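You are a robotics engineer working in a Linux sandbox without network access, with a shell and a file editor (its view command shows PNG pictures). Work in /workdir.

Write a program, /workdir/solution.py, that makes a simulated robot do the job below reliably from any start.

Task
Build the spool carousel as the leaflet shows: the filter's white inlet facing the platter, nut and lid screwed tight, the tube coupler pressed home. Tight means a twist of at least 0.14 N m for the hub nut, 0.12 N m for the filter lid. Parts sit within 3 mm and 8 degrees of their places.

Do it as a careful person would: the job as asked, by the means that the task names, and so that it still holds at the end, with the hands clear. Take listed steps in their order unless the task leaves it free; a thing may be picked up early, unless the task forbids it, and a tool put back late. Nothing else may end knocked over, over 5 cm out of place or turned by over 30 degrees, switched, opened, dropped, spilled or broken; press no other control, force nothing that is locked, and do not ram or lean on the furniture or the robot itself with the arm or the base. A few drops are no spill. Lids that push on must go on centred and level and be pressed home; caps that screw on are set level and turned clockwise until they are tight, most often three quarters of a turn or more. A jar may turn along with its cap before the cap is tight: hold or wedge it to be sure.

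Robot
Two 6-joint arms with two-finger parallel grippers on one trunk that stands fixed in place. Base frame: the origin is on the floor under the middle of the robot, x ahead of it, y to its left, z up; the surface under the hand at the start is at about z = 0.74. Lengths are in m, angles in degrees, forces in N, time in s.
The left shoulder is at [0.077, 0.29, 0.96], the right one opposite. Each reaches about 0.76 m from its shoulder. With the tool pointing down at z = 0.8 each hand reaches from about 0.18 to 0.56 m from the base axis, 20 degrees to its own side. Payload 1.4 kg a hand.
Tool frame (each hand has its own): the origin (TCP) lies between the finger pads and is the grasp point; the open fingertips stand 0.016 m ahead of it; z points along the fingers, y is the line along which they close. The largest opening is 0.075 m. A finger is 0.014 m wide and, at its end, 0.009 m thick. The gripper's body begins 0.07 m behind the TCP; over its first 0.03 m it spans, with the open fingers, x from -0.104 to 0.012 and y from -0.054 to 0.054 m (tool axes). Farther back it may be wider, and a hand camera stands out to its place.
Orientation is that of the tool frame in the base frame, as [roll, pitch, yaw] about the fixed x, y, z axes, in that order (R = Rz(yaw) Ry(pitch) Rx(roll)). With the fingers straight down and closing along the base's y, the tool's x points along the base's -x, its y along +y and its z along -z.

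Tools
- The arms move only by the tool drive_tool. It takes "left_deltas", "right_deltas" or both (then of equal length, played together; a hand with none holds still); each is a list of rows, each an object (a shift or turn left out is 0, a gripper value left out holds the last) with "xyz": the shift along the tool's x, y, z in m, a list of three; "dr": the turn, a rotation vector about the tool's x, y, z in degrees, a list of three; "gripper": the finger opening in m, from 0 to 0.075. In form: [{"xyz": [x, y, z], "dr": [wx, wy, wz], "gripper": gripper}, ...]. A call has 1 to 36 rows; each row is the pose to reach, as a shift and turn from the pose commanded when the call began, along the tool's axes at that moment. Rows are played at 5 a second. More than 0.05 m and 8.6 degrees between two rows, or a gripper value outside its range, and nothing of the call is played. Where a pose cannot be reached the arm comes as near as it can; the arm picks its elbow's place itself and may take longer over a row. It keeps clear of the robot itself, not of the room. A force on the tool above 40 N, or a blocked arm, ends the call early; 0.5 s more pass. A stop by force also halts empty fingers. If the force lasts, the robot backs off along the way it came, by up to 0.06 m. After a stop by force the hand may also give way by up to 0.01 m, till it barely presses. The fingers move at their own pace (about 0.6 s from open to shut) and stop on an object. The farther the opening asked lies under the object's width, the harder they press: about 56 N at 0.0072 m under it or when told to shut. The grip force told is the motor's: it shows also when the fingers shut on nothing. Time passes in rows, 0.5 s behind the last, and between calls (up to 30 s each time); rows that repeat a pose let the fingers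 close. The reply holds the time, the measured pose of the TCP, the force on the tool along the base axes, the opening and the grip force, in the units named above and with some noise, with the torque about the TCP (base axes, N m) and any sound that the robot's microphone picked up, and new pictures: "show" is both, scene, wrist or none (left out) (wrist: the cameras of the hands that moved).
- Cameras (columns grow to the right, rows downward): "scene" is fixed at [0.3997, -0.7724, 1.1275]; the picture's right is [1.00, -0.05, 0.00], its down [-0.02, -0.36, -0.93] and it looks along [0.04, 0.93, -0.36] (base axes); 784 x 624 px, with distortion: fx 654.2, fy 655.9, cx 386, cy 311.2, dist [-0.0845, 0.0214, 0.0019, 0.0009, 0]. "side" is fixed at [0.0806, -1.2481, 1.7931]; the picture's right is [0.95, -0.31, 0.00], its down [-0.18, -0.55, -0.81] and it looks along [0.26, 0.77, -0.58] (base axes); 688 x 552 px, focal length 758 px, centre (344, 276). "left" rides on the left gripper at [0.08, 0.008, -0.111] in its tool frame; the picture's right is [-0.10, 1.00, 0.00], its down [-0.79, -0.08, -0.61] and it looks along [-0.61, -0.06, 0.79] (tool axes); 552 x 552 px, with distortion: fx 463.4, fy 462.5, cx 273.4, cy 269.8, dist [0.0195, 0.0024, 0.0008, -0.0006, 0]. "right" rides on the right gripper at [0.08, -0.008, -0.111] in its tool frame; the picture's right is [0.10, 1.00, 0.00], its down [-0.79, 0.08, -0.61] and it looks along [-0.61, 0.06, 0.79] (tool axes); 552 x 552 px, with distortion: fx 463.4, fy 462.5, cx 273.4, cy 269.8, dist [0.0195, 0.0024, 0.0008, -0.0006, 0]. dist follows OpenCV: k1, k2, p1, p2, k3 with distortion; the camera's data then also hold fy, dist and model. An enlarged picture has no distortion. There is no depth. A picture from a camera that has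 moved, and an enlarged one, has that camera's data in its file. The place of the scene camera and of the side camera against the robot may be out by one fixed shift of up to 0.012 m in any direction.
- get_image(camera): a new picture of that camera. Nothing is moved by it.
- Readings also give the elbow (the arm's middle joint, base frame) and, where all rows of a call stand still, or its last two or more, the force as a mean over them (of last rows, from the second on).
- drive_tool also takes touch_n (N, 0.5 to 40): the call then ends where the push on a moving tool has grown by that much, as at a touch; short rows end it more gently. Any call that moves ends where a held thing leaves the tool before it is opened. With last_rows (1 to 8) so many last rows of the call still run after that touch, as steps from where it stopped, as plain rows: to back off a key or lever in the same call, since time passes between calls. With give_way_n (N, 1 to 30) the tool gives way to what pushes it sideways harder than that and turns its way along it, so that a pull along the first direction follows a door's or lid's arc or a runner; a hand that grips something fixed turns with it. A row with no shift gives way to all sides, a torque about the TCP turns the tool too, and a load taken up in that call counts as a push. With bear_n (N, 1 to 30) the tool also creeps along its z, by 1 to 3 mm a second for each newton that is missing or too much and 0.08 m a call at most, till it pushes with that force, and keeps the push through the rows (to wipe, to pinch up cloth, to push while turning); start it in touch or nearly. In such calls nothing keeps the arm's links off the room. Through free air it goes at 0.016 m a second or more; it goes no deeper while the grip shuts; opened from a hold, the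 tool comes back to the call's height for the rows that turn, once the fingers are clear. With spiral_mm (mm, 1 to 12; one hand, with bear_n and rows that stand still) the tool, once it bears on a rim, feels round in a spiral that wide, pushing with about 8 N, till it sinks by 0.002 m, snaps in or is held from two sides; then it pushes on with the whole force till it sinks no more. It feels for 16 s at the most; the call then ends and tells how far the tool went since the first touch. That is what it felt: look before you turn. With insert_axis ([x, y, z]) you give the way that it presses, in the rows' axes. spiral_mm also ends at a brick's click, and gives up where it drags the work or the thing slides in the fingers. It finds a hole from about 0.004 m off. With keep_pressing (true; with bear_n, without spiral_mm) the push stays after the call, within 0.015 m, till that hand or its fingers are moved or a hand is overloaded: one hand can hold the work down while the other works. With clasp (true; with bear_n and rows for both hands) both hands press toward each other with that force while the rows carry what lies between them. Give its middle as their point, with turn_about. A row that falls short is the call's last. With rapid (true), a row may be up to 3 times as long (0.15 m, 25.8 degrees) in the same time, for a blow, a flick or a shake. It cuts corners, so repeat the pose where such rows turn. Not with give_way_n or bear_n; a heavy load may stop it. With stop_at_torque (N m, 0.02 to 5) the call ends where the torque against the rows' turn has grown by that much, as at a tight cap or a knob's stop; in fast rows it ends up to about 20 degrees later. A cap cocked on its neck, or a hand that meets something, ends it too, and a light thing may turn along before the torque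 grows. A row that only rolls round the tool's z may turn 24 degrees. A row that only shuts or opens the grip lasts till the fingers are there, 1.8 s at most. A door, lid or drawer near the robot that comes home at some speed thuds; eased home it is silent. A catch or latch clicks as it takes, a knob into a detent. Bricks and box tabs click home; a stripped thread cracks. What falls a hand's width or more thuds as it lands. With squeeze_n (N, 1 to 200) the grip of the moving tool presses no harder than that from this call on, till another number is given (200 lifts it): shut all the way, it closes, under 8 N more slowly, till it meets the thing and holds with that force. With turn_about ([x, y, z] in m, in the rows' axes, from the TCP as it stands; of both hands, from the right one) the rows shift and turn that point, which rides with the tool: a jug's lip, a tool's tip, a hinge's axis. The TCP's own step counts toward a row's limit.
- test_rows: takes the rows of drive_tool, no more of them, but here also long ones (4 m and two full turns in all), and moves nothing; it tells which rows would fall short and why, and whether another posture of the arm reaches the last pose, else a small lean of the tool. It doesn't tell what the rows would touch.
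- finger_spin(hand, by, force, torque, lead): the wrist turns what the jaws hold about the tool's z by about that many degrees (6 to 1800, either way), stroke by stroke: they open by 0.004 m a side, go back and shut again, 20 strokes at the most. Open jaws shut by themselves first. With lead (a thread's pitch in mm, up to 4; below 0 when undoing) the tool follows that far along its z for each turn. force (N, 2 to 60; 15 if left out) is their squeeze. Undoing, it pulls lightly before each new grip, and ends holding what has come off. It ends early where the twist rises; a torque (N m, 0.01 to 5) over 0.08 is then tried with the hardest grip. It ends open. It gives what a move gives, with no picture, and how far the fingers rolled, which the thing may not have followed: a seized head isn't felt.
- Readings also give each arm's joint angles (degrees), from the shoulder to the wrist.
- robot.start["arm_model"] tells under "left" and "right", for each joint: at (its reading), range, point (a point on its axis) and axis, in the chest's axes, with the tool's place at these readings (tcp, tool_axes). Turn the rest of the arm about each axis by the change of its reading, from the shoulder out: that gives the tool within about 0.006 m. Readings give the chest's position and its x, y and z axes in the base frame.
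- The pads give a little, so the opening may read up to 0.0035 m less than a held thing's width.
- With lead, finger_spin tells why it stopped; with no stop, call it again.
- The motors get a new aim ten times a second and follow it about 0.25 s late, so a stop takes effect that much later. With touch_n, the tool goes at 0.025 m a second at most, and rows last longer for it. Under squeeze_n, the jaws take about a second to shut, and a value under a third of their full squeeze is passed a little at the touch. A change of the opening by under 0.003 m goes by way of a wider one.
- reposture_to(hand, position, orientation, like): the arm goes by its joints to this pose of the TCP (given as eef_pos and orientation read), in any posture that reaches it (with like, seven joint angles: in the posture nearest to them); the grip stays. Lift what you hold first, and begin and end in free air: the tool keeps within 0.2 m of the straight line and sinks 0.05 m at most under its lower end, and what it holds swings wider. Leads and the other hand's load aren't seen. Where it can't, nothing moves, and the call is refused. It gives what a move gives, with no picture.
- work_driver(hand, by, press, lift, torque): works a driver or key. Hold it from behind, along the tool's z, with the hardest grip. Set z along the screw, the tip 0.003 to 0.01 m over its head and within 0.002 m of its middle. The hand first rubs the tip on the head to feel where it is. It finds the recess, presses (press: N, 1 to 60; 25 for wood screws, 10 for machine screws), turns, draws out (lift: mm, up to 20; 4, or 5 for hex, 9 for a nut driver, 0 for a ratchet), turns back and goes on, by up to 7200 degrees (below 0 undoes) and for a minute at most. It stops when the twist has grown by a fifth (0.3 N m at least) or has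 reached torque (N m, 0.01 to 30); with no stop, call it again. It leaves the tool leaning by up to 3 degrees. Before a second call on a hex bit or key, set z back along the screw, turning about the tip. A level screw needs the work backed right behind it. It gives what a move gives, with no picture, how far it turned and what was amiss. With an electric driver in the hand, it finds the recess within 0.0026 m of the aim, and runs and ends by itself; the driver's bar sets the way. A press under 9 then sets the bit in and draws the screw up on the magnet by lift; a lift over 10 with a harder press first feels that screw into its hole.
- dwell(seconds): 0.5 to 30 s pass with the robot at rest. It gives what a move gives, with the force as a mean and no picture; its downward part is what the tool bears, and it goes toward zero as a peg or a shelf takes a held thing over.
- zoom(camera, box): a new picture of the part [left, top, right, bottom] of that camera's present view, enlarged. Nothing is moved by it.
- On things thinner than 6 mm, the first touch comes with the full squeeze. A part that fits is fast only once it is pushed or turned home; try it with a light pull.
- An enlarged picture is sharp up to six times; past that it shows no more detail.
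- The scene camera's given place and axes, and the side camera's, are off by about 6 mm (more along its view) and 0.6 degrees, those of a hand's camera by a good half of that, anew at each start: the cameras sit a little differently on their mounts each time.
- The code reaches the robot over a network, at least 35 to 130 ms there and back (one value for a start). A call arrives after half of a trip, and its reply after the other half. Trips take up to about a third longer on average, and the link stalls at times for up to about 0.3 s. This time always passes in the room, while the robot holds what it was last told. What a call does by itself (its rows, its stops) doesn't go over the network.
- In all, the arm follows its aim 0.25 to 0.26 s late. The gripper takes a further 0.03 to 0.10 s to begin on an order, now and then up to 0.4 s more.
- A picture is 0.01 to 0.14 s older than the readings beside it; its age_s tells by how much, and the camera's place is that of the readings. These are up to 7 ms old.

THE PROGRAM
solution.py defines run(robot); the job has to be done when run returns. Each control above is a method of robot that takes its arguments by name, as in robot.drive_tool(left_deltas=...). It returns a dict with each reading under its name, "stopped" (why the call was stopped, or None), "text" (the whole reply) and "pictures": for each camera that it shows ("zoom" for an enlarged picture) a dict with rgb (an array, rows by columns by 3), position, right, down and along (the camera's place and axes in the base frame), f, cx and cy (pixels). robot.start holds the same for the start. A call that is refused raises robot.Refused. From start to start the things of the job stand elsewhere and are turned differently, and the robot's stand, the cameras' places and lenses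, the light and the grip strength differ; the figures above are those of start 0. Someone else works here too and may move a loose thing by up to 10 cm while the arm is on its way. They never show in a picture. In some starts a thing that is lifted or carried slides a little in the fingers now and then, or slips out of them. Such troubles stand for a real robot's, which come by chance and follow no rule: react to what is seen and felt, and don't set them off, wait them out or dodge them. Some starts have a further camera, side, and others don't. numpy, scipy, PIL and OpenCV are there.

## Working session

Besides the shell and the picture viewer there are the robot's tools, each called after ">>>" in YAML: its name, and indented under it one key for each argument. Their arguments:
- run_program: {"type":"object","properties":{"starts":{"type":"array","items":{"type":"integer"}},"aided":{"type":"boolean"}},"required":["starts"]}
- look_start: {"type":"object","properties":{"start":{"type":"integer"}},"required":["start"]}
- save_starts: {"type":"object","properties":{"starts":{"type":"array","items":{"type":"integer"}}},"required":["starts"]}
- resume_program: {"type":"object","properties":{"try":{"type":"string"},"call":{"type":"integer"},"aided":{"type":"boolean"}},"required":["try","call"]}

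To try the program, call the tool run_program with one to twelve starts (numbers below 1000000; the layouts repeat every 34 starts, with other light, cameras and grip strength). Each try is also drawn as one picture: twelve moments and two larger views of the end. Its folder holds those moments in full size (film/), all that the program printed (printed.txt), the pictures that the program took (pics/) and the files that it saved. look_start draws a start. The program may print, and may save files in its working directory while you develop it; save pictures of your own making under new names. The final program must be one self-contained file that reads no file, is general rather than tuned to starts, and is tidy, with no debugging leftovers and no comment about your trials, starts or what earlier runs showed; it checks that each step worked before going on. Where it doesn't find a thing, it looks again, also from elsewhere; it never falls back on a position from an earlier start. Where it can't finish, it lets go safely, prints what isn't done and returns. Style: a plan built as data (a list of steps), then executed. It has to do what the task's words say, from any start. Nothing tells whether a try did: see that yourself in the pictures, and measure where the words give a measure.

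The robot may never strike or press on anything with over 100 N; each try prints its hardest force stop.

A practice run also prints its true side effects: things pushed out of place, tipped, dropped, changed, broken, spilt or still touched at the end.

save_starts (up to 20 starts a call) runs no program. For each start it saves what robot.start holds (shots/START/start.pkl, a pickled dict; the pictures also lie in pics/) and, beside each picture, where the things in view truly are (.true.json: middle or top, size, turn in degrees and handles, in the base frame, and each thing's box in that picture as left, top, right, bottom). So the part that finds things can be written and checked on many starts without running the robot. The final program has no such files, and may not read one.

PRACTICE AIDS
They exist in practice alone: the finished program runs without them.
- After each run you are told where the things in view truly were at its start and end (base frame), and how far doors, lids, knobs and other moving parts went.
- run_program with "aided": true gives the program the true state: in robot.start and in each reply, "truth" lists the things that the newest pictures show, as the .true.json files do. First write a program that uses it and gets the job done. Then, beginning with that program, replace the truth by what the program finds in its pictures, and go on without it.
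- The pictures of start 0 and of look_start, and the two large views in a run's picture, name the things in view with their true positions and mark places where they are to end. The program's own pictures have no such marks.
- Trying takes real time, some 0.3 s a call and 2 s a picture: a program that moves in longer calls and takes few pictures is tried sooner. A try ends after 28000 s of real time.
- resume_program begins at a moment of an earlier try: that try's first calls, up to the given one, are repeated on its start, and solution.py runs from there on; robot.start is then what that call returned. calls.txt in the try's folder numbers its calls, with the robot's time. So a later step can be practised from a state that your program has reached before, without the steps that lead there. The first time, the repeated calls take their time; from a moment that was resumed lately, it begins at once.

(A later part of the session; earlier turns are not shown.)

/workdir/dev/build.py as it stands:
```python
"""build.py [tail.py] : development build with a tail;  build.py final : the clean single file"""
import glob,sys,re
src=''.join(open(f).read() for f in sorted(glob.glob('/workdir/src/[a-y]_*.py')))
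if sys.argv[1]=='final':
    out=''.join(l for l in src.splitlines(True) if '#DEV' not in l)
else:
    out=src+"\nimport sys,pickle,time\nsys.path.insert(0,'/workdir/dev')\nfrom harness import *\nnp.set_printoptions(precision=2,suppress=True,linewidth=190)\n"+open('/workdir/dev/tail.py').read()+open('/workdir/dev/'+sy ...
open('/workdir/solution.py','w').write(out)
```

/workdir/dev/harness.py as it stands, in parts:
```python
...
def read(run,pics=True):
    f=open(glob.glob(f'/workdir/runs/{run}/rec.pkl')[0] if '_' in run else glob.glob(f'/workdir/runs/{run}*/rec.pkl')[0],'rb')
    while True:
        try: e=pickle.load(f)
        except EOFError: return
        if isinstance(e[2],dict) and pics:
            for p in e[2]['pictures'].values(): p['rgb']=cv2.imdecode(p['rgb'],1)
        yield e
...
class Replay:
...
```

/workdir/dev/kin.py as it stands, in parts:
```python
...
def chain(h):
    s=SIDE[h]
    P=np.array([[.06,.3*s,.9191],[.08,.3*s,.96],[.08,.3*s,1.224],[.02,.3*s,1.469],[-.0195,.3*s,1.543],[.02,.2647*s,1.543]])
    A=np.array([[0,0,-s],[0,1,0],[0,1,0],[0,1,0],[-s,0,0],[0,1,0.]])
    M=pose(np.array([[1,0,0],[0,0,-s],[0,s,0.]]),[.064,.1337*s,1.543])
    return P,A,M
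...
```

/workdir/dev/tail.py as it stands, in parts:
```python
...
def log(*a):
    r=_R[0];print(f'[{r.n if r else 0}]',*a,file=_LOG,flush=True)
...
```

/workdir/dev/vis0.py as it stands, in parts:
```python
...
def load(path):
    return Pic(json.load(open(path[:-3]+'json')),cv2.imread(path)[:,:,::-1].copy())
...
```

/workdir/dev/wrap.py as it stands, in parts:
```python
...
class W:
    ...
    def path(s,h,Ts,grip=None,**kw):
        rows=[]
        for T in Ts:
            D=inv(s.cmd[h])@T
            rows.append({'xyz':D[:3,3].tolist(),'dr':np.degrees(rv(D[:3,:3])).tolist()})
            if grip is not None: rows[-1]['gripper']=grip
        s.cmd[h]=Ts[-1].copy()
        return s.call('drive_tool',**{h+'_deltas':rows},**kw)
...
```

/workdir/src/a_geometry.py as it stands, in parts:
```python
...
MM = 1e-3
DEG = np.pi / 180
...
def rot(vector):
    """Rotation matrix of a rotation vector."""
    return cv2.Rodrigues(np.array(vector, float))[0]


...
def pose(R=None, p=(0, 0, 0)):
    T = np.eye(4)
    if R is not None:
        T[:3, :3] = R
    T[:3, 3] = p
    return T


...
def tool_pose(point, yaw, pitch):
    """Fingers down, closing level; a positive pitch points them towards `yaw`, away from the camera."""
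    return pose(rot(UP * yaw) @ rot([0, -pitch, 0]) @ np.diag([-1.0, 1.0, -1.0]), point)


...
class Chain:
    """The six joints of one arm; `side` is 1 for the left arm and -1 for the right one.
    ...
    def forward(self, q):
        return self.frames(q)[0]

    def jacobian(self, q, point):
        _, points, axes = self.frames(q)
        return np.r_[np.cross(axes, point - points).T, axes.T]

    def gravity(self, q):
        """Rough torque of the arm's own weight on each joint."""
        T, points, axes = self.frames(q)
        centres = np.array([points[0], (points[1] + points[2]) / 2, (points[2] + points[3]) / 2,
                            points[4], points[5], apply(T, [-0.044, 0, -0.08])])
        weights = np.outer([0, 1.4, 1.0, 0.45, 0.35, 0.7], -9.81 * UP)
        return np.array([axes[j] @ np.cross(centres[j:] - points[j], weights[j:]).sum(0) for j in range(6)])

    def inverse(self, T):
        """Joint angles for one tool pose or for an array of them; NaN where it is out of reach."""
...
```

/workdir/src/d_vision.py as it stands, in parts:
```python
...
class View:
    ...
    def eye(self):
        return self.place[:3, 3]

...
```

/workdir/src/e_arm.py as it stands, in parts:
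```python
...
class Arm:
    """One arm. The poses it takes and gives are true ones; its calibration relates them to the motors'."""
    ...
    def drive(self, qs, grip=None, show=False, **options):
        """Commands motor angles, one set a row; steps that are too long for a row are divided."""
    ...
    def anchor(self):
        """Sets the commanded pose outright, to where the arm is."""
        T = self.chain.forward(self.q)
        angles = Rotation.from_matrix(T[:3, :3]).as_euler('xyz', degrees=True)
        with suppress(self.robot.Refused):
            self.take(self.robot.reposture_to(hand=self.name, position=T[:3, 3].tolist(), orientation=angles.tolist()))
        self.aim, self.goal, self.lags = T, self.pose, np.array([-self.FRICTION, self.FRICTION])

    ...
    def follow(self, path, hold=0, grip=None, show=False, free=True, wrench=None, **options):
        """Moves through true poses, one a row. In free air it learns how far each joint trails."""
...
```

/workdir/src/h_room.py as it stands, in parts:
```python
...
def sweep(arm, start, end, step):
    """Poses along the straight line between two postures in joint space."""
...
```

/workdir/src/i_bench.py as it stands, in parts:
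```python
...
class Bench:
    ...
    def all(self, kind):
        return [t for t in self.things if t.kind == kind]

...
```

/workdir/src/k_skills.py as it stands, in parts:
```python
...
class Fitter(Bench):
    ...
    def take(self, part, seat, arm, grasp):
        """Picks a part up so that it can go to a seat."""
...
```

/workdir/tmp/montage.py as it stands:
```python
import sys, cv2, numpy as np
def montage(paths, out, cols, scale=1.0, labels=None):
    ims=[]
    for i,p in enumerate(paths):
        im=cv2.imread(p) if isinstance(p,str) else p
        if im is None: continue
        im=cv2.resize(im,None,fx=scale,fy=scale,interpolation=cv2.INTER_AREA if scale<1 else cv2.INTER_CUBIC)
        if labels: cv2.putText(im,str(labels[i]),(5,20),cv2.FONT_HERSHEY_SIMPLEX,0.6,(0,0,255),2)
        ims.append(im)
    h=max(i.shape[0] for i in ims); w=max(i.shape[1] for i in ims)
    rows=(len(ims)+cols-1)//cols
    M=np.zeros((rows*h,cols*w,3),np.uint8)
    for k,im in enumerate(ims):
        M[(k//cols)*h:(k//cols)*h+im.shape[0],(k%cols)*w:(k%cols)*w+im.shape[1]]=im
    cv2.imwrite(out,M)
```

View /workdir/runs/014_start3/film.png

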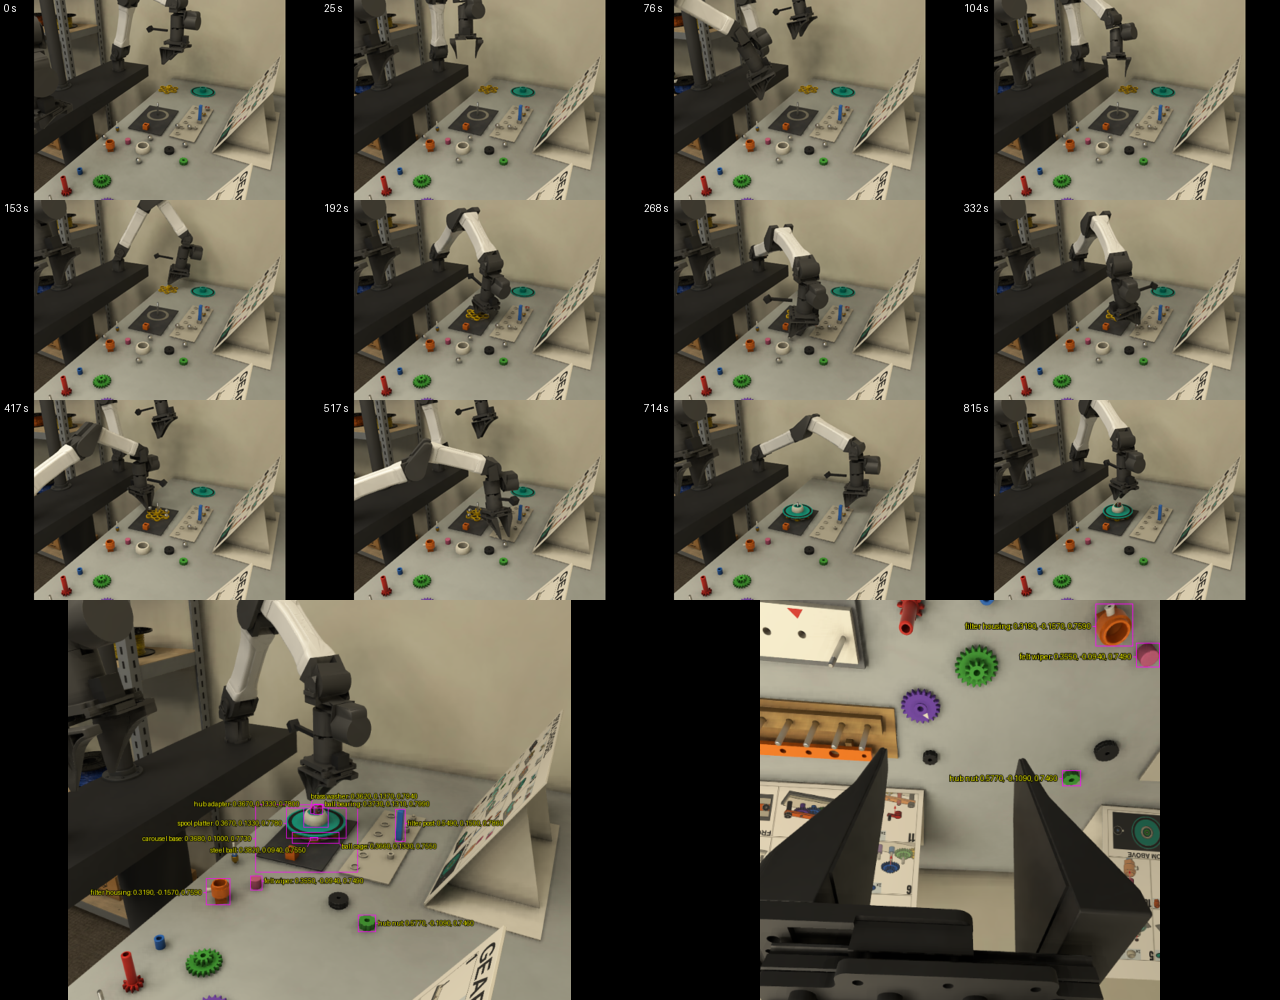

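```bash
cd /workdir; grep -v CHECK runs/014_start3/log.txt | awk '/platter left|platter right/{f=1} f' | cut -c1-120; cat > dev/m.py <<'E'
import sys,glob;sys.path.insert(0,'/workdir/tmp')
from montage import montage
run,a,b=sys.argv[1],int(sys.argv[2]),int(sys.argv[3]);pat=sys.argv[4].split(',') if len(sys.argv)>4 else ['']
F=[f for f in sorted(glob.glob(f'/workdir/runs/{run}/dbg/*.jpg')) if a<=int(f.split('/')[-1][:4])<=b and any(p in f.split('/')[-1] for p in pat)]
import cv2
I=[cv2.resize(cv2.imread(f),(552,552)) for f in F];n=len(I);c=2 if n<=4 else 3 if n<=9 else 4 if n<=16 else 6
montage(I,'/workdir/tmp/m.png',c,min(1,1400/552/c));print(n)
E
python3 dev/m.py 014_start3 425 480
```

```text
[354] platter left 0.19 at 459 465 767 yaw 7 pitch -5
[357]   measure platter 0.42 0.96 409 (-0.4 0.1 0.0 | 0.1 -0.6 2.2)
[357]   grasp 0.39 at 457 467 766 yaw 4 pitch -4
[364]   measure platter 0.45 0.94 400 (0.9 -0.1 -0.6 | -0.3 0.5 0.1)
[364]   grasp 0.23 at 458 467 765 yaw 4 pitch -5
[372]   down [-0.36  0.11 -0.64]
[373]   shut 33.3 21.5 [-1.28 -0.01 -2.64]
[374]   put 0.18 at 356 131 855 yaw -27 pitch -5
[375]   base 0.79 107 (-1.1 2.8 -0.3 | 0.2 0.1 0.0) z 0.0
[376]   held 0.36 356 (0.7 -0.2 1.5 | 0.2 -0.3 0.1)
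[376]   line up [ 2.81 -2.9  20.16]
[382]   settled [0.84 0.06 0.34]
[383]   base 0.80 162 (0.9 -0.6 0.4 | -0.1 0.1 0.2) z 0.4
[384]   held 0.52 358 (0.5 0.0 0.5 | 0.2 -0.0 0.0)
[384]   line up [0.3  0.44 0.44]
[386]   settled [0.2  0.09 0.31]
[388]   entered [-0.39  0.11 37.65] [-0.7  0.5  0.5]
[389]   down [-0.21 -0.41  0.38] [0.3 0.  0.2]
[392]   base 0.79 235 (0.1 -0.7 -0.4 | -0.0 0.0 -0.0) z -0.0
[393]   measure platter 0.58 0.95 394 (-0.0 -0.0 0.6 | -0.3 -0.2 0.1)
[394] adapter right 2.38 at 416 -110 759 yaw 26 pitch -9
[397]   measure adapter 0.62 0.99 224 (-0.1 0.0 0.0 | 0.2 -0.1 4.7)
[397]   grasp 2.50 at 416 -110 760 yaw 24 pitch -9
[402]   measure adapter 0.64 0.99 222 (-0.2 0.1 -0.2 | -0.1 -0.1 1.3)
[402]   grasp 2.48 at 415 -110 760 yaw 26 pitch -9
[409]   down [-0.92 -0.23 -0.6 ]
[410]   shut 49.6 20.8 [-0.99 -0.49 -0.34]
[411]   put 2.91 at 354 133 830 yaw -197 pitch -10
[412]   base 0.69 148 (-0.7 -0.6 -0.4 | -0.1 0.1 -0.1) z -0.4
[413]   held 0.62 201 (1.6 -0.1 0.5 | 0.0 0.2 0.0)
[414]   measure platter 0.52 0.93 249 (0.2 -0.3 0.4 | -0.1 0.2 0.1)
[414]   line up [-1.26  0.07 20.38]
[420]   settled [0.81 2.19 1.97]
[421]   base 0.73 92 (0.5 -0.1 0.9 | 0.1 -0.0 -0.0) z 0.5
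[422]   held 0.61 201 (0.4 -0.0 0.1 | -0.1 -0.0 -0.0)
[423]   measure platter 0.44 0.88 277 (-0.0 0.0 0.1 | 0.0 0.1 -0.1)
[423]   line up [-0.04  2.45  1.07]
[429]   settled [-1.21 -1.73 -2.6 ]
[431]   entered [-0.54 -0.99 15.15] [-1.2 -1.5  0.9]
[432]   down [-0.54 -1.07  0.08] [-0.2 -1.2  1.2]
[435]   base 0.63 163 (0.6 -0.3 -0.1 | -0.0 0.0 -0.1) z 0.4
[436]   measure adapter 0.81 0.96 191 (-0.3 -0.7 1.0 | 0.4 0.7 -2.2)
[437] bearing left 3.69 at 536 264 775 yaw -2 pitch 5
[440]   measure bearing 0.48 0.95 137 (0.1 0.3 -0.3 | 0.0 -0.6 -2.0)
[440]   grasp 3.75 at 535 265 775 yaw -2 pitch 6
[447]   measure bearing 0.40 0.86 137 (-0.2 0.2 -0.4 | -0.0 -0.4 3.5)
[447]   grasp 3.97 at 535 265 774 yaw 1 pitch 6
[457]   down [-0.31  0.15 -0.29]
[458]   shut 20.8 26.5 [-0.56  0.26 -1.7 ]
[459]   put 3.97 at 355 132 848 yaw -17 pitch 5
[460]   base 0.71 222 (-0.9 1.1 -0.8 | 0.4 -0.1 0.4) z -0.5
[461]   held 0.38 122 (0.1 0.1 0.1 | -0.0 0.5 -0.0)
[461]   line up [ 2.73 -0.19 19.89]
[467]   settled [-2.04  1.09 -1.03]
[468]   base 0.80 209 (0.3 -0.3 0.2 | -0.1 0.0 -0.1) z -0.2
[469]   held 0.53 122 (0.3 0.2 0.6 | 0.0 -0.2 -0.0)
[469]   line up [-1.99  1.47 -0.69]
[475]   settled [ 0.04 -0.52  0.38]
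[477]   entered [ 3.33  0.25 24.51] [-1.4 -0.8  5.5]
[478]   down [ 4.08 -0.94 20.48] [-1.2  3.2  8.6]
[481]   base 0.78 213 (0.7 -0.9 0.5 | -0.2 0.0 -0.1) z 0.2
[482]   measure bearing 0.44 0.00 90 (-2.2 1.6 0.3 | 1.9 0.8 -0.0)
[483] washer left 3.71 at 539 209 765 yaw 56 pitch -0
[485]   measure washer 0.80 0.99 47 (0.5 0.6 -1.5 | -0.5 0.5 0.5)
[485]   grasp 3.90 at 539 208 763 yaw 58 pitch -1
[493]   measure washer 0.88 0.99 39 (0.3 3.3 1.1 | -0.3 -1.0 2.5)
[493]   grasp 3.96 at 539 212 764 yaw 61 pitch -1
[503]   down [-0.21  0.25 -0.7 ]
[504]   shut 18.6 27.1 [-0.07  0.29  0.14]
[505]   put 4.31 at 356 132 842 yaw -27 pitch -0
[506]   base 0.62 222 (-1.9 2.6 0.4 | 0.2 -0.1 0.4) z 0.6
[507]   held 0.71 54 (0.1 0.1 0.7 | 0.1 0.6 0.0)
[507]   line up [ 2.8  -4.41 21.53]
[513]   settled [ 0.25 -0.19 -0.22]
[514]   base 0.58 210 (0.3 -0.1 0.6 | -0.0 -0.0 0.1) z 1.2
[515]   held 0.83 56 (0.1 -0.2 0.2 | 0.3 0.2 -0.0)
[515]   line up [-0.04 -0.28 -0.61]
[521]   settled [-0.9   0.32 -0.2 ]
[523]   entered [-1.25  1.95 14.42] [0.6 0.6 3.7]
[524]   down [-2.72  2.79 10.65] [0.5 1.1 7. ]
[527]   base 0.46 222 (0.7 0.0 -0.1 | -0.3 0.0 -0.4) z 1.1
[528]   measure washer 0.51 0.17 38 (-1.3 -0.6 -0.6 | 0.5 0.6 -0.2)
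10
```

View /workdir/tmp/m.png

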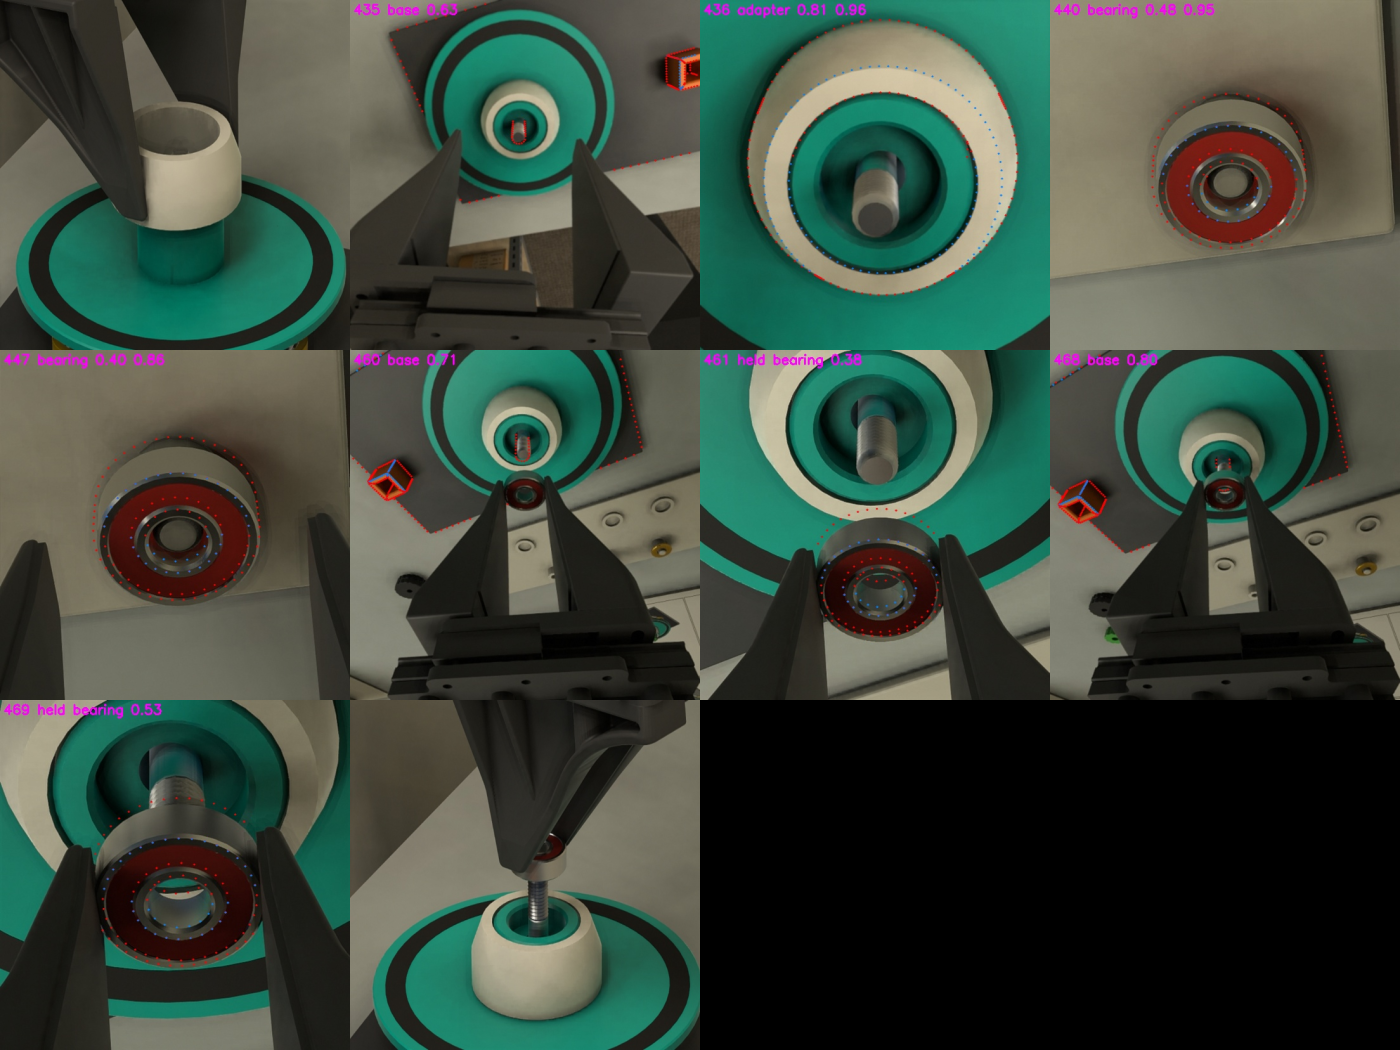

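```bash
cd /workdir; export OMP_NUM_THREADS=1 OPENBLAS_NUM_THREADS=1; cat > dev/sv1.py <<'E'
from lib import *
run=sys.argv[1];a,b=int(sys.argv[2]),int(sys.argv[3])
R=Replay(run);ch={'left':Chain(1),'right':Chain(-1)};aim={};q={}
def Q(h,r): return ch[h].inverse(pose(Rotation.from_euler('xyz',r[h+'_orientation'],degrees=True).as_matrix(),r[h+'_eef_pos']))
for i,(nm,kw,r) in enumerate(read(run,False)):
    if nm=='reposture_to': aim[kw['hand']]=pose(Rotation.from_euler('xyz',kw['orientation'],degrees=True).as_matrix(),kw['position']);q[kw['hand']]=Q(kw['hand'],r)
    if nm=='drive_tool':
        h='left' if 'left_deltas' in kw else 'right';rows=kw[h+'_deltas'];c0=ch[h].inverse(aim[h])
        aim[h]=aim[h]@pose(rot(np.array(rows[-1]['dr'])*DEG),rows[-1]['xyz']);c=ch[h].inverse(aim[h]);n=Q(h,r)
        f=lambda v:' '.join('%5.2f'%x for x in np.clip(v/DEG,-9.99,9.99))
        if a<=i<=b: print(i,'%2d'%len(rows),'dcmd',f(c-c0),' dq',f(n-q[h]),' lag',f(c-n))
        q[h]=n
E
python3 dev/sv1.py 014_start3 459 477;python3 dev/sv1.py 014_start3 411 430
```

```text
459  6 dcmd  0.15 -4.15 -4.63  6.47  0.05 -0.25  dq -0.27 -2.10 -4.87  6.66 -0.11 -0.27  lag  0.15 -1.19 -0.10  0.16  0.26 -0.11
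460 19 dcmd  9.99 -9.99  9.99 -9.99 -0.76  6.22  dq  9.99 -9.99  9.99 -9.99 -0.54  5.79  lag  0.43  0.64  0.56 -0.42  0.04  0.33
462  4 dcmd  0.43  1.04  3.35 -4.79  1.15  0.42  dq  0.50  1.14  3.31 -4.75  0.60  0.30  lag  0.35  0.53  0.59 -0.46  0.59  0.46
463  2 dcmd -0.37 -1.84  0.12 -0.09  0.12  0.11  dq -0.14 -0.32  0.48 -0.43  0.17  0.15  lag  0.12 -0.99  0.24 -0.12  0.53  0.42
464  2 dcmd -0.14  1.74 -0.81  0.72 -0.27 -0.27  dq -0.03  0.10 -0.07  0.38  0.02 -0.02  lag  0.01  0.65 -0.50  0.21  0.24  0.17
465  2 dcmd -0.03  0.05 -0.10 -0.21  0.02 -0.02  dq -0.05  0.33 -0.20 -0.03 -0.01  0.05  lag  0.03  0.37 -0.40  0.03  0.28  0.10
466  2 dcmd -0.05 -1.68  0.70 -0.03 -0.01  0.05  dq -0.10 -0.43 -0.03  0.05 -0.02 -0.00  lag  0.07 -0.88  0.33 -0.05  0.28  0.15
467  2 dcmd -0.10  1.50 -0.00  0.05 -0.02 -0.00  dq -0.03  0.11  0.38 -0.09 -0.07  0.08  lag  0.01  0.52 -0.05  0.09  0.33  0.07
470  2 dcmd -0.03  0.23 -0.85  0.33 -0.07  0.08  dq -0.00  0.19 -0.21  0.23  0.06  0.00  lag -0.02  0.56 -0.69  0.19  0.20  0.14
471  2 dcmd -0.00  0.04 -0.19 -0.20 -0.38  0.00  dq  0.02  0.15 -0.41  0.04 -0.07 -0.09  lag -0.04  0.45 -0.48 -0.05 -0.11  0.23
472  2 dcmd  0.02 -1.48  0.59 -0.30  0.33  0.30  dq -0.04 -0.08  0.02 -0.03  0.04  0.16  lag  0.02 -0.95  0.09 -0.31  0.19  0.38
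473  2 dcmd  0.71  0.72  0.02 -0.07 -0.40 -0.25  dq  0.30 -0.01  0.10 -0.08  0.00  0.00  lag  0.43 -0.22  0.01 -0.30 -0.21  0.13
474  2 dcmd  0.05 -0.01 -0.25  0.25 -0.09  0.00  dq  0.21  0.17 -0.20  0.14 -0.01  0.12  lag  0.27 -0.40 -0.04 -0.19 -0.29  0.01
475  2 dcmd -1.12 -0.72  0.21 -0.26 -0.09 -0.38  dq -0.40 -0.17  0.08 -0.03 -0.09 -0.11  lag -0.45 -0.95  0.08 -0.42 -0.29 -0.26
477  7 dcmd -0.02  2.60  1.07 -2.28  0.42 -0.08  dq -0.33  0.38  0.57 -1.75  0.04 -0.15  lag -0.14  1.28  0.58 -0.94  0.09 -0.19
411  6 dcmd -0.30 -4.01 -2.04  5.29 -0.79 -0.77  dq -0.12 -2.56 -2.99  5.65 -0.19 -0.12  lag -0.24 -1.47  0.07  0.01 -0.35 -0.51
412 33 dcmd  9.99  4.25 -9.99 -0.67  9.99 -9.99  dq  9.99  1.61 -9.99 -0.42  9.99 -9.99  lag  0.34  1.17 -0.12 -0.24  0.58 -0.13
415  4 dcmd -0.92  1.23  2.27 -3.14 -1.21 -0.27  dq -0.33  1.80  1.44 -2.57 -0.50  0.00  lag -0.24  0.60  0.70 -0.81 -0.13 -0.40
416  2 dcmd  0.27 -2.32  0.38 -0.45  0.96 -0.11  dq  0.07 -0.85  1.40 -1.03  0.32 -0.22  lag -0.04 -0.87 -0.32 -0.23  0.51 -0.29
417  2 dcmd  0.07  2.01 -0.75  0.90 -0.35  0.60  dq  0.07  0.09 -0.86  0.91 -0.07  0.19  lag -0.04  1.05 -0.21 -0.24  0.22  0.12
418  2 dcmd -0.35  0.22  0.19 -0.63  0.36 -0.56  dq -0.16  0.58  0.02 -0.54 -0.00 -0.25  lag -0.22  0.69 -0.04 -0.33  0.59 -0.19
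419  2 dcmd  0.26 -1.97  0.02  0.12  0.05  0.53  dq  0.05 -0.19  0.15 -0.04  0.10  0.23  lag -0.01 -1.09 -0.16 -0.17  0.54  0.11
420  2 dcmd  0.05 -0.08 -0.20  0.17 -0.36 -0.45  dq  0.06 -0.21 -0.38 -0.14 -0.03 -0.25  lag -0.02 -0.96  0.02  0.13  0.21 -0.09
424  2 dcmd -0.40  0.85  0.57  0.17 -0.03 -0.19  dq -0.13 -0.09  0.61  0.16  0.00 -0.12  lag -0.30 -0.02 -0.02  0.15  0.17 -0.15
425  2 dcmd -0.05  0.88 -0.37  0.05  0.00  0.14  dq -0.10  0.59 -1.16  0.89 -0.05  0.05  lag -0.24  0.28  0.77 -0.69  0.22 -0.07
426  2 dcmd  0.27 -1.79  0.95 -0.48 -0.05 -0.15  dq  0.04  0.03  0.06 -0.20  0.08  0.02  lag -0.02 -1.55  1.66 -0.97  0.09 -0.24
427  2 dcmd  0.04 -0.39  0.52 -0.44 -0.46 -0.07  dq  0.02 -0.58  1.05 -0.46 -0.21 -0.17  lag  0.01 -1.36  1.14 -0.95 -0.16 -0.14
428  2 dcmd  0.02  0.89 -0.89 -0.12  0.85  0.41  dq  0.08 -0.13  0.63 -1.03  0.22  0.08  lag -0.05 -0.34 -0.39 -0.04  0.47  0.20
429  2 dcmd  0.08  0.95 -0.64  0.87 -0.82 -0.19  dq  0.02  0.03 -0.12  0.51 -0.13 -0.00  lag  0.00  0.57 -0.90  0.32 -0.22  0.01
```

```bash
cd /workdir; cat > dev/t2.py <<'E'
def run(robot):
    r=_R[0]=Rec(robot);a=Arm(r,'left',1);a.anchor();out={}
    q0=a.chain.inverse(tool_pose([.38,.13,.93],-20*DEG,5*DEG))
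    def rep(q):
        T=a.chain.forward(q);a.take(r.reposture_to(hand='left',position=T[:3,3].tolist(),orientation=Rotation.from_matrix(T[:3,:3]).as_euler('xyz',degrees=True).tolist()));a.aim=T
    def drv(n,hold,**o):
        def f(q):
            c=a.command;a.drive([c+(q-c)*(k+1)/n for k in range(n)]+[q]*hold,**o)
        return f
    sg=np.array([1,1,-1,1,1,1])
    for name,f,st in(('rep',rep,.3),('d1',drv(1,1),.3),('d1h0',drv(1,0),.3),('d4',drv(4,1),.3),('d1s',drv(1,1),.05),('d12',drv(12,1),.3),('repl',rep,1.5),('d1l',drv(1,1),1.5),('touch',drv(1,1,touch_n=30),.3)):
        rep(q0-sg*3*DEG);rep(q0);L=[];t=a.reply['t'];t0=time.time()
        for k in range(1,11):
            q=q0+sg*k*st*DEG;f(q);L.append((q-a.q)/DEG)
        L=np.array(L);out[name]=L;print(name,'t %.2f real %.2f'%((a.reply['t']-t)/10,(time.time()-t0)/10),L.mean(0),L.std(0),np.diff(L,axis=0).std(0)/2**.5)
    print(a.reply['text'][:100]);pickle.dump(out,open('out.pkl','wb'))
E
python3 dev/build.py t2.py
```

```text
(no output)
```

>>> run_program:
  starts: [3]

```text
start 3: the program ran to its end; ended at 134 s after 109 calls; force stops 0; side effects: none; picture: runs/015_start3/film.png
truly, at the start (base frame, m): carousel base middle [0.368, 0.1, 0.773], turned -87.0 degrees; ball cage middle [0.292, 0.416, 0.749], turned -137.0 degrees; steel ball middle [0.528, 0.087, 0.755], turned -41.0 degrees; steel ball middle [0.55, -0.024, 0.749], turned 157.0 degrees; steel ball middle [0.444, -0.17, 0.749], turned 165.0 degrees; steel ball middle [0.419, -0.04, 0.749], turned -122.0 degrees; steel ball middle [0.259, -0.107, 0.749], turned -74.0 degrees; steel ball middle [0.482, 0.075, 0.755], turned -147.0 degrees; spool platter middle [0.47, 0.466, 0.753], turned -9.0 degrees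; ball bearing middle [0.55, 0.264, 0.759], turned -90.0 degrees; hub adapter middle [0.425, -0.108, 0.751], turned 90.0 degrees; brass washer middle [0.55, 0.209, 0.757], turned -90.0 degrees; filter post middle [0.55, 0.149, 0.786], turned -90.0 degrees; filter housing middle [0.319, -0.157, 0.759], turned 33.0 degrees; felt wiper middle [0.355, -0.094, 0.749], turned -8.0 degrees; hub nut middle [0.577, -0.109, 0.746], turned 1.0 degrees
truly, at the end (base frame, m): carousel base middle [0.368, 0.1, 0.773], turned -87.0 degrees; ball cage middle [0.292, 0.416, 0.749], turned -137.0 degrees; steel ball middle [0.528, 0.087, 0.755], turned -41.0 degrees; steel ball middle [0.55, -0.024, 0.749], turned 157.0 degrees; steel ball middle [0.444, -0.17, 0.749], turned 165.0 degrees; steel ball middle [0.419, -0.04, 0.749], turned -122.0 degrees; steel ball middle [0.259, -0.107, 0.749], turned -74.0 degrees; steel ball middle [0.482, 0.075, 0.755], turned -147.0 degrees; spool platter middle [0.47, 0.466, 0.753], turned -9.0 degrees; ball bearing middle [0.55, 0.264, 0.759], turned -90.0 degrees; hub adapter middle [0.425, -0.108, 0.751], turned 90.0 degrees; brass washer middle [0.55, 0.209, 0.757], turned -90.0 degrees; filter post middle [0.55, 0.149, 0.786], turned -90.0 degrees; filter housing middle [0.319, -0.157, 0.759], turned 33.0 degrees; felt wiper middle [0.355, -0.094, 0.749], turned -8.0 degrees; hub nut middle [0.577, -0.109, 0.746], turned 1.0 degrees
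rep t 0.85 real 0.83 [ 0.3   0.74 -0.76  0.49  0.53  0.38] [0.11 0.1  0.16 0.19 0.16 0.14] [0.11 0.1  0.15 0.17 0.17 0.14]
d1 t 1.04 real 0.94 [ 0.39  0.7  -0.65  0.43  0.53  0.5 ] [0.09 0.16 0.2  0.19 0.17 0.16] [0.08 0.18 0.2  0.2  0.16 0.16]
d1h0 t 0.84 real 0.83 [ 0.39  0.67 -0.59  0.34  0.54  0.49] [0.09 0.13 0.19 0.22 0.18 0.18] [0.09 0.13 0.2  0.22 0.19 0.18]
d4 t 1.65 real 1.28 [ 0.33  0.74 -0.72  0.41  0.5   0.42] [0.08 0.15 0.16 0.16 0.14 0.11] [0.08 0.12 0.16 0.15 0.15 0.11]
d1s t 1.04 real 0.92 [ 0.3   0.58 -0.42  0.22  0.46  0.3 ] [0.05 0.16 0.14 0.15 0.1  0.11] [0.03 0.1  0.09 0.11 0.06 0.04]
d12 t 3.25 real 2.43 [ 0.32  0.62 -0.61  0.34  0.52  0.44] [0.06 0.19 0.26 0.24 0.12 0.11] [0.06 0.15 0.16 0.16 0.15 0.13]
repl t 0.85 real 0.83 [ 0.29  0.76 -0.77  0.45  0.51  0.37] [0.08 0.17 0.2  0.21 0.12 0.11] [0.07 0.22 0.26 0.29 0.14 0.13]
d1l t 1.05 real 0.97 [ 0.28  0.76 -0.83  0.48  0.49  0.47] [0.08 0.2  0.27 0.18 0.08 0.11] [0.05 0.17 0.24 0.2  0.1  0.13]
touch t 1.04 real 0.89 [ 0.29  0.59 -0.47  0.21  0.5   0.44] [0.07 0.13 0.19 0.17 0.13 0.12] [0.08 0.15 0.21 0.2  0.17 0.13]
t: 133.5
left_eef_pos: [0.3733, 0.1203, 0.9271]
left_orientation: [177.4, 2.9, 159.7]
left_wrist_for
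```

```bash
cd /workdir; export OMP_NUM_THREADS=1 OPENBLAS_NUM_THREADS=1; cat > dev/sv2.py <<'E'
from lib import *
o=pickle.load(open('/workdir/runs/015_start3/out.pkl','rb'));c=Chain(1);T=tool_pose([.38,.13,.93],-20*DEG,5*DEG);q0=c.inverse(T);J=c.jacobian(q0,T[:3,3])
ks=['rep','d1','d1h0','d4','d12','touch']
for j in (0,2,4,5):
    print('joint',j+1)
    for k in ks[:4]: print('  %5s'%k,o[k][:,j])
R=np.vstack([o[k]-o[k].mean(0) for k in ks+['repl','d1l']]);print(np.corrcoef(R.T))
X=R*DEG@J.T/[MM,MM,MM,DEG,DEG,DEG];print(X.std(0));print(np.corrcoef(X.T))
E
python3 dev/sv2.py; sed -n 1,56p dev/exp1.py | grep -n -i "servo\|still" | head
```

```text
joint 1
    rep [0.33 0.13 0.24 0.39 0.37 0.13 0.22 0.45 0.3  0.41]
     d1 [0.41 0.39 0.31 0.23 0.52 0.51 0.42 0.39 0.31 0.38]
   d1h0 [0.37 0.48 0.58 0.33 0.4  0.34 0.45 0.25 0.32 0.41]
     d4 [0.26 0.4  0.37 0.32 0.16 0.34 0.47 0.38 0.27 0.32]
joint 3
    rep [-0.61 -0.56 -0.68 -1.02 -0.6  -0.82 -1.   -0.92 -0.75 -0.66]
     d1 [-0.82 -0.6  -0.9  -0.56 -0.85 -0.69 -0.63 -0.25 -0.36 -0.82]
   d1h0 [-0.29 -0.8  -0.76 -0.65 -0.62 -0.88 -0.43 -0.55 -0.32 -0.63]
     d4 [-0.8  -0.89 -0.83 -0.35 -0.61 -0.75 -0.85 -0.6  -0.66 -0.85]
joint 5
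    rep [0.6  0.28 0.45 0.74 0.55 0.25 0.54 0.7  0.53 0.67]
     d1 [0.59 0.72 0.36 0.35 0.65 0.81 0.59 0.44 0.27 0.54]
   d1h0 [0.42 0.68 0.84 0.33 0.65 0.38 0.52 0.33 0.49 0.78]
     d4 [0.57 0.68 0.4  0.46 0.28 0.58 0.71 0.55 0.26 0.54]
joint 6
    rep [0.33 0.23 0.44 0.58 0.26 0.21 0.31 0.53 0.58 0.29]
     d1 [0.51 0.59 0.21 0.32 0.61 0.7  0.31 0.57 0.58 0.65]
   d1h0 [0.57 0.59 0.88 0.32 0.49 0.63 0.33 0.23 0.39 0.49]
     d4 [0.46 0.2  0.37 0.51 0.45 0.63 0.45 0.35 0.35 0.4 ]
[[ 1.    0.31 -0.26  0.29  0.79  0.37]
 [ 0.31  1.   -0.91  0.81  0.31  0.24]
 [-0.26 -0.91  1.   -0.9  -0.34 -0.26]
 [ 0.29  0.81 -0.9   1.    0.4   0.27]
 [ 0.79  0.31 -0.34  0.4   1.    0.42]
 [ 0.37  0.24 -0.26  0.27  0.42  1.  ]]
[0.37 0.36 0.39 0.16 0.13 0.13]
[[ 1.   -0.14  0.13 -0.21 -0.25  0.1 ]
 [-0.14  1.    0.2  -0.04  0.04  0.02]
 [ 0.13  0.2   1.   -0.11 -0.31  0.13]
 [-0.21 -0.04 -0.11  1.    0.31 -0.02]
 [-0.25  0.04 -0.31  0.31  1.    0.08]
 [ 0.1   0.02  0.13 -0.02  0.08  1.  ]]
45:                print('servo',np.linalg.norm(np.array(E)*[1,1,.5],axis=1)*1e3,'down',a.error(T2)*1e3)
```

```bash
cd /workdir; export OMP_NUM_THREADS=1 OPENBLAS_NUM_THREADS=1; cat > dev/sv3.py <<'E'
from lib import *
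def samples(run):
    ch={'left':Chain(1),'right':Chain(-1)};aim={};q={};S={'left':[],'right':[]}
    def Q(h,r): return ch[h].inverse(pose(Rotation.from_euler('xyz',r[h+'_orientation'],degrees=True).as_matrix(),r[h+'_eef_pos']))
    for i,(nm,kw,r) in enumerate(read(run,False)):
        if not isinstance(r,dict): continue
        if nm=='reposture_to': aim[kw['hand']]=pose(Rotation.from_euler('xyz',kw['orientation'],degrees=True).as_matrix(),kw['position']);q[kw['hand']]=Q(kw['hand'],r)
        if nm=='drive_tool':
            h='left' if 'left_deltas' in kw else 'right';rows=kw[h+'_deltas']
            A=[aim[h]]+[aim[h]@pose(rot(np.array(x['dr'])*DEG),x['xyz']) for x in rows];aim[h]=A[-1];C=ch[h].inverse(np.array(A));n=Q(h,r)
            # play operator: which way did each joint last move, and how far
            D=np.array([.3,.75,.7,.45,.5,.42])*DEG;x=q[h].copy();run_=np.zeros(6)
            for c in C[1:]:
                y=np.clip(x,c-D,c+D);d=y-x;run_=np.where(d*run_<0,d,run_+d);x=y
            at_edge=abs(abs(C[-1]-x)-D)<1e-9
            S[h].append((i,n,C[-1]-n,run_*at_edge,r[h+'_grip_width'],r[h+'_gripper_force'],len(rows)));q[h]=n
    return ch,S
if __name__=='__main__':
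  for run in sys.argv[1:]:
    ch,S=samples(run)
    for h in S:
        I,q,lag,mv,w,f,nr=(np.array(c) for c in zip(*S[h]));g=np.array([ch[h].gravity(x) for x in q]);print(run,h,len(I));res=np.full(lag.shape,np.nan)
        for j in range(6):
            k=(abs(mv[:,j])>.35*DEG)&(f<5);s=np.sign(mv[k,j]);G=g[k,j]-g[k,j].mean()
            X=np.c_[s*0+1,s,G,s*(abs(g[k,j])-abs(g[k,j]).mean()),s*(abs(mv[k,j])>2*DEG)];y=lag[k,j]/DEG;c=np.linalg.solve(X.T@X+np.eye(5)*1e-3,X.T@y);r=y-X@c;res[k,j]=r
            print('  J%d n=%d'%(j+1,k.sum()),c,'g %.1f+-%.1f'%(g[k,j].mean(),g[k,j].std()),'rms %.2f'%r.std(),'plain %.2f'%(y-X[:,:2]@np.linalg.lstsq(X[:,:2],y)[0]).std())
        k=np.isfinite(res[:,1:4]).all(1);E=np.array([ch[h].jacobian(a,ch[h].forward(a)[:3,3])[:3,1:4]@b[1:4]*DEG/MM for a,b in zip(q[k],res[k])]);print('  radial rms %.2f z rms %.2f'%(np.hypot(E[:,0],E[:,1]).__pow__(2).mean()**.5,E[:,2].std()),k.sum())
E
python3 dev/sv3.py 014_start3 013_start5
```

```text
014_start3 left 298
  J1 n=41 [-0.02  0.32  0.    0.   -0.06] g 0.0+-0.0 rms 0.16 plain 0.17
  J2 n=87 [-0.14  0.81 -0.03  0.05  0.07] g 10.4+-3.0 rms 0.22 plain 0.30
  J3 n=82 [-0.1   0.52 -0.01  0.12 -0.01] g 5.0+-0.4 rms 0.52 plain 0.52
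  J4 n=80 [ 0.08  0.32 -0.21  0.45  0.01] g 0.2+-0.2 rms 0.30 plain 0.31
  J5 n=27 [ 0.    0.22 -0.93 -0.46  0.14] g 0.0+-0.1 rms 0.16 plain 0.18
  J6 n=33 [-0.02  0.18  0.   -0.    0.18] g -0.0+-0.0 rms 0.19 plain 0.20
  radial rms 1.23 z rms 1.60 57
014_start3 right 126
  J1 n=24 [-0.04  0.24  0.    0.   -0.  ] g 0.0+-0.0 rms 0.17 plain 0.17
  J2 n=47 [-0.03  0.82  0.01  0.06  0.06] g 10.3+-3.4 rms 0.23 plain 0.29
  J3 n=47 [-0.2   0.63  0.25  0.32 -0.02] g 5.1+-0.3 rms 0.46 plain 0.47
  J4 n=41 [ 0.03  0.54  0.01  0.19 -0.27] g 0.4+-0.2 rms 0.36 plain 0.38
  J5 n=24 [-0.01  0.41  1.04  1.56  0.11] g -0.0+-0.1 rms 0.14 plain 0.20
  J6 n=34 [-0.03  0.36  0.    0.    0.06] g -0.0+-0.0 rms 0.22 plain 0.22
  radial rms 1.42 z rms 1.54 35
013_start5 left 18
  J1 n=18 [-0.04  0.25  0.    0.    0.02] g 0.0+-0.0 rms 0.13 plain 0.13
  J2 n=16 [-0.09  0.38  0.01  0.07  0.21] g 6.0+-2.6 rms 0.13 plain 0.21
  J3 n=18 [-0.1   0.47 -0.31  0.22  0.05] g 5.1+-0.3 rms 0.19 plain 0.22
  J4 n=15 [-0.01  0.3   0.23  0.03 -0.01] g 0.3+-0.3 rms 0.18 plain 0.19
  J5 n=17 [-0.    0.41 -0.58  0.78 -0.08] g -0.0+-0.1 rms 0.12 plain 0.18
  J6 n=17 [-0.05  0.18  0.    0.    0.18] g -0.0+-0.0 rms 0.18 plain 0.18
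  radial rms 0.68 z rms 0.37 13
013_start5 right 18
  J1 n=15 [-0.01  0.24  0.    0.   -0.03] g 0.0+-0.0 rms 0.06 plain 0.07
  J2 n=17 [0.11 0.57 0.03 0.07 0.06] g 7.6+-3.1 rms 0.18 plain 0.28
  J3 n=18 [-0.43  0.39  0.65 -0.72  0.39] g 5.2+-0.2 rms 0.34 plain 0.37
  J4 n=17 [ 0.25  0.39 -0.19  0.2   0.19] g 0.4+-0.3 rms 0.31 plain 0.35
  J5 n=16 [-0.04  0.27  1.49  1.85  0.2 ] g -0.0+-0.1 rms 0.15 plain 0.19
  J6 n=17 [-0.01  0.21  0.   -0.    0.21] g -0.0+-0.0 rms 0.15 plain 0.15
  radial rms 1.20 z rms 1.33 16
```

```bash
cd /workdir; cat > dev/t2.py <<'E'
def run(robot):
    r=_R[0]=Rec(robot);a=Arm(r,'left',1);a.anchor();out={}
    q0=a.chain.inverse(tool_pose([.38,.13,.90],-20*DEG,5*DEG));sg=np.array([1,1,-1,1,1,1]);f=lambda v:' '.join('%5.2f'%x for x in v/DEG)
    def go(q,hold=1,**o):
        b=a.q.copy();a.drive([q]*(1+hold),**o);return a.q-b
    a.follow(sweep(a,a.pose,a.true.forward(q0),.04))
    for eps in (0,1e-5,1e-3,.01,.03):
        for rep in range(2):
            go(q0-sg*3*DEG);go(q0);q=q0.copy();l0=q-a.q;b=a.q.copy();a.take(r.dwell(seconds=2));d0=a.q-b;D=[]
            for k in range(5):
                q=q+sg*eps*DEG;D.append(go(q))
            log('eps',eps,'lag',f(l0),'| dwell',f(d0),'| ratchet',f(np.sum(D,0)),'| J3',f(np.array(D)[:,2]))
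    go(q0-sg*3*DEG);go(q0);mid=a.q.copy()-np.array([0,.15,.1,0,0,0])*DEG;log('to mid',f(go(mid)))
    for k in range(16): log('mid',f(go(mid+sg*(-1)**k*.03*DEG)),'| lag',f(a.command-a.q))
    for k in range(-12,13):
        q=mid+np.array([.6,1.2,-1.1,.8,.8,.7])*DEG*np.sin(k/12*np.pi*1.5+np.pi*1.5);go(q);log('loop',f(q-mid),'|',f(a.q-mid))
E
python3 dev/build.py t2.py
```

```text
(no output)
```

>>> run_program:
  starts: [3]

```text
start 3: the program ran to its end; ended at 148 s after 126 calls; force stops 0; side effects: none; picture: runs/016_start3/film.png
truly, at the start (base frame, m): carousel base middle [0.368, 0.1, 0.773], turned -87.0 degrees; ball cage middle [0.292, 0.416, 0.749], turned -137.0 degrees; steel ball middle [0.528, 0.087, 0.755], turned -41.0 degrees; steel ball middle [0.55, -0.024, 0.749], turned 157.0 degrees; steel ball middle [0.444, -0.17, 0.749], turned 165.0 degrees; steel ball middle [0.419, -0.04, 0.749], turned -122.0 degrees; steel ball middle [0.259, -0.107, 0.749], turned -74.0 degrees; steel ball middle [0.482, 0.075, 0.755], turned -147.0 degrees; spool platter middle [0.47, 0.466, 0.753], turned -9.0 degrees; ball bearing middle [0.55, 0.264, 0.759], turned -90.0 degrees; hub adapter middle [0.425, -0.108, 0.751], turned 90.0 degrees; brass washer middle [0.55, 0.209, 0.757], turned -90.0 degrees; filter post middle [0.55, 0.149, 0.786], turned -90.0 degrees; filter housing middle [0.319, -0.157, 0.759], turned 33.0 degrees; felt wiper middle [0.355, -0.094, 0.749], turned -8.0 degrees; hub nut middle [0.577, -0.109, 0.746], turned 1.0 degrees
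truly, at the end (base frame, m): carousel base middle [0.368, 0.1, 0.773], turned -87.0 degrees; ball cage middle [0.292, 0.416, 0.749], turned -137.0 degrees; steel ball middle [0.528, 0.087, 0.755], turned -41.0 degrees; steel ball middle [0.55, -0.024, 0.749], turned 157.0 degrees; steel ball middle [0.444, -0.17, 0.749], turned 165.0 degrees; steel ball middle [0.419, -0.04, 0.749], turned -122.0 degrees; steel ball middle [0.259, -0.107, 0.749], turned -74.0 degrees; steel ball middle [0.482, 0.075, 0.755], turned -147.0 degrees; spool platter middle [0.47, 0.466, 0.753], turned -9.0 degrees; ball bearing middle [0.55, 0.264, 0.759], turned -90.0 degrees; hub adapter middle [0.425, -0.108, 0.751], turned 90.0 degrees; brass washer middle [0.55, 0.209, 0.757], turned -90.0 degrees; filter post middle [0.55, 0.149, 0.786], turned -90.0 degrees; filter housing middle [0.319, -0.157, 0.759], turned 33.0 degrees; felt wiper middle [0.355, -0.094, 0.749], turned -8.0 degrees; hub nut middle [0.577, -0.109, 0.746], turned 1.0 degrees
```

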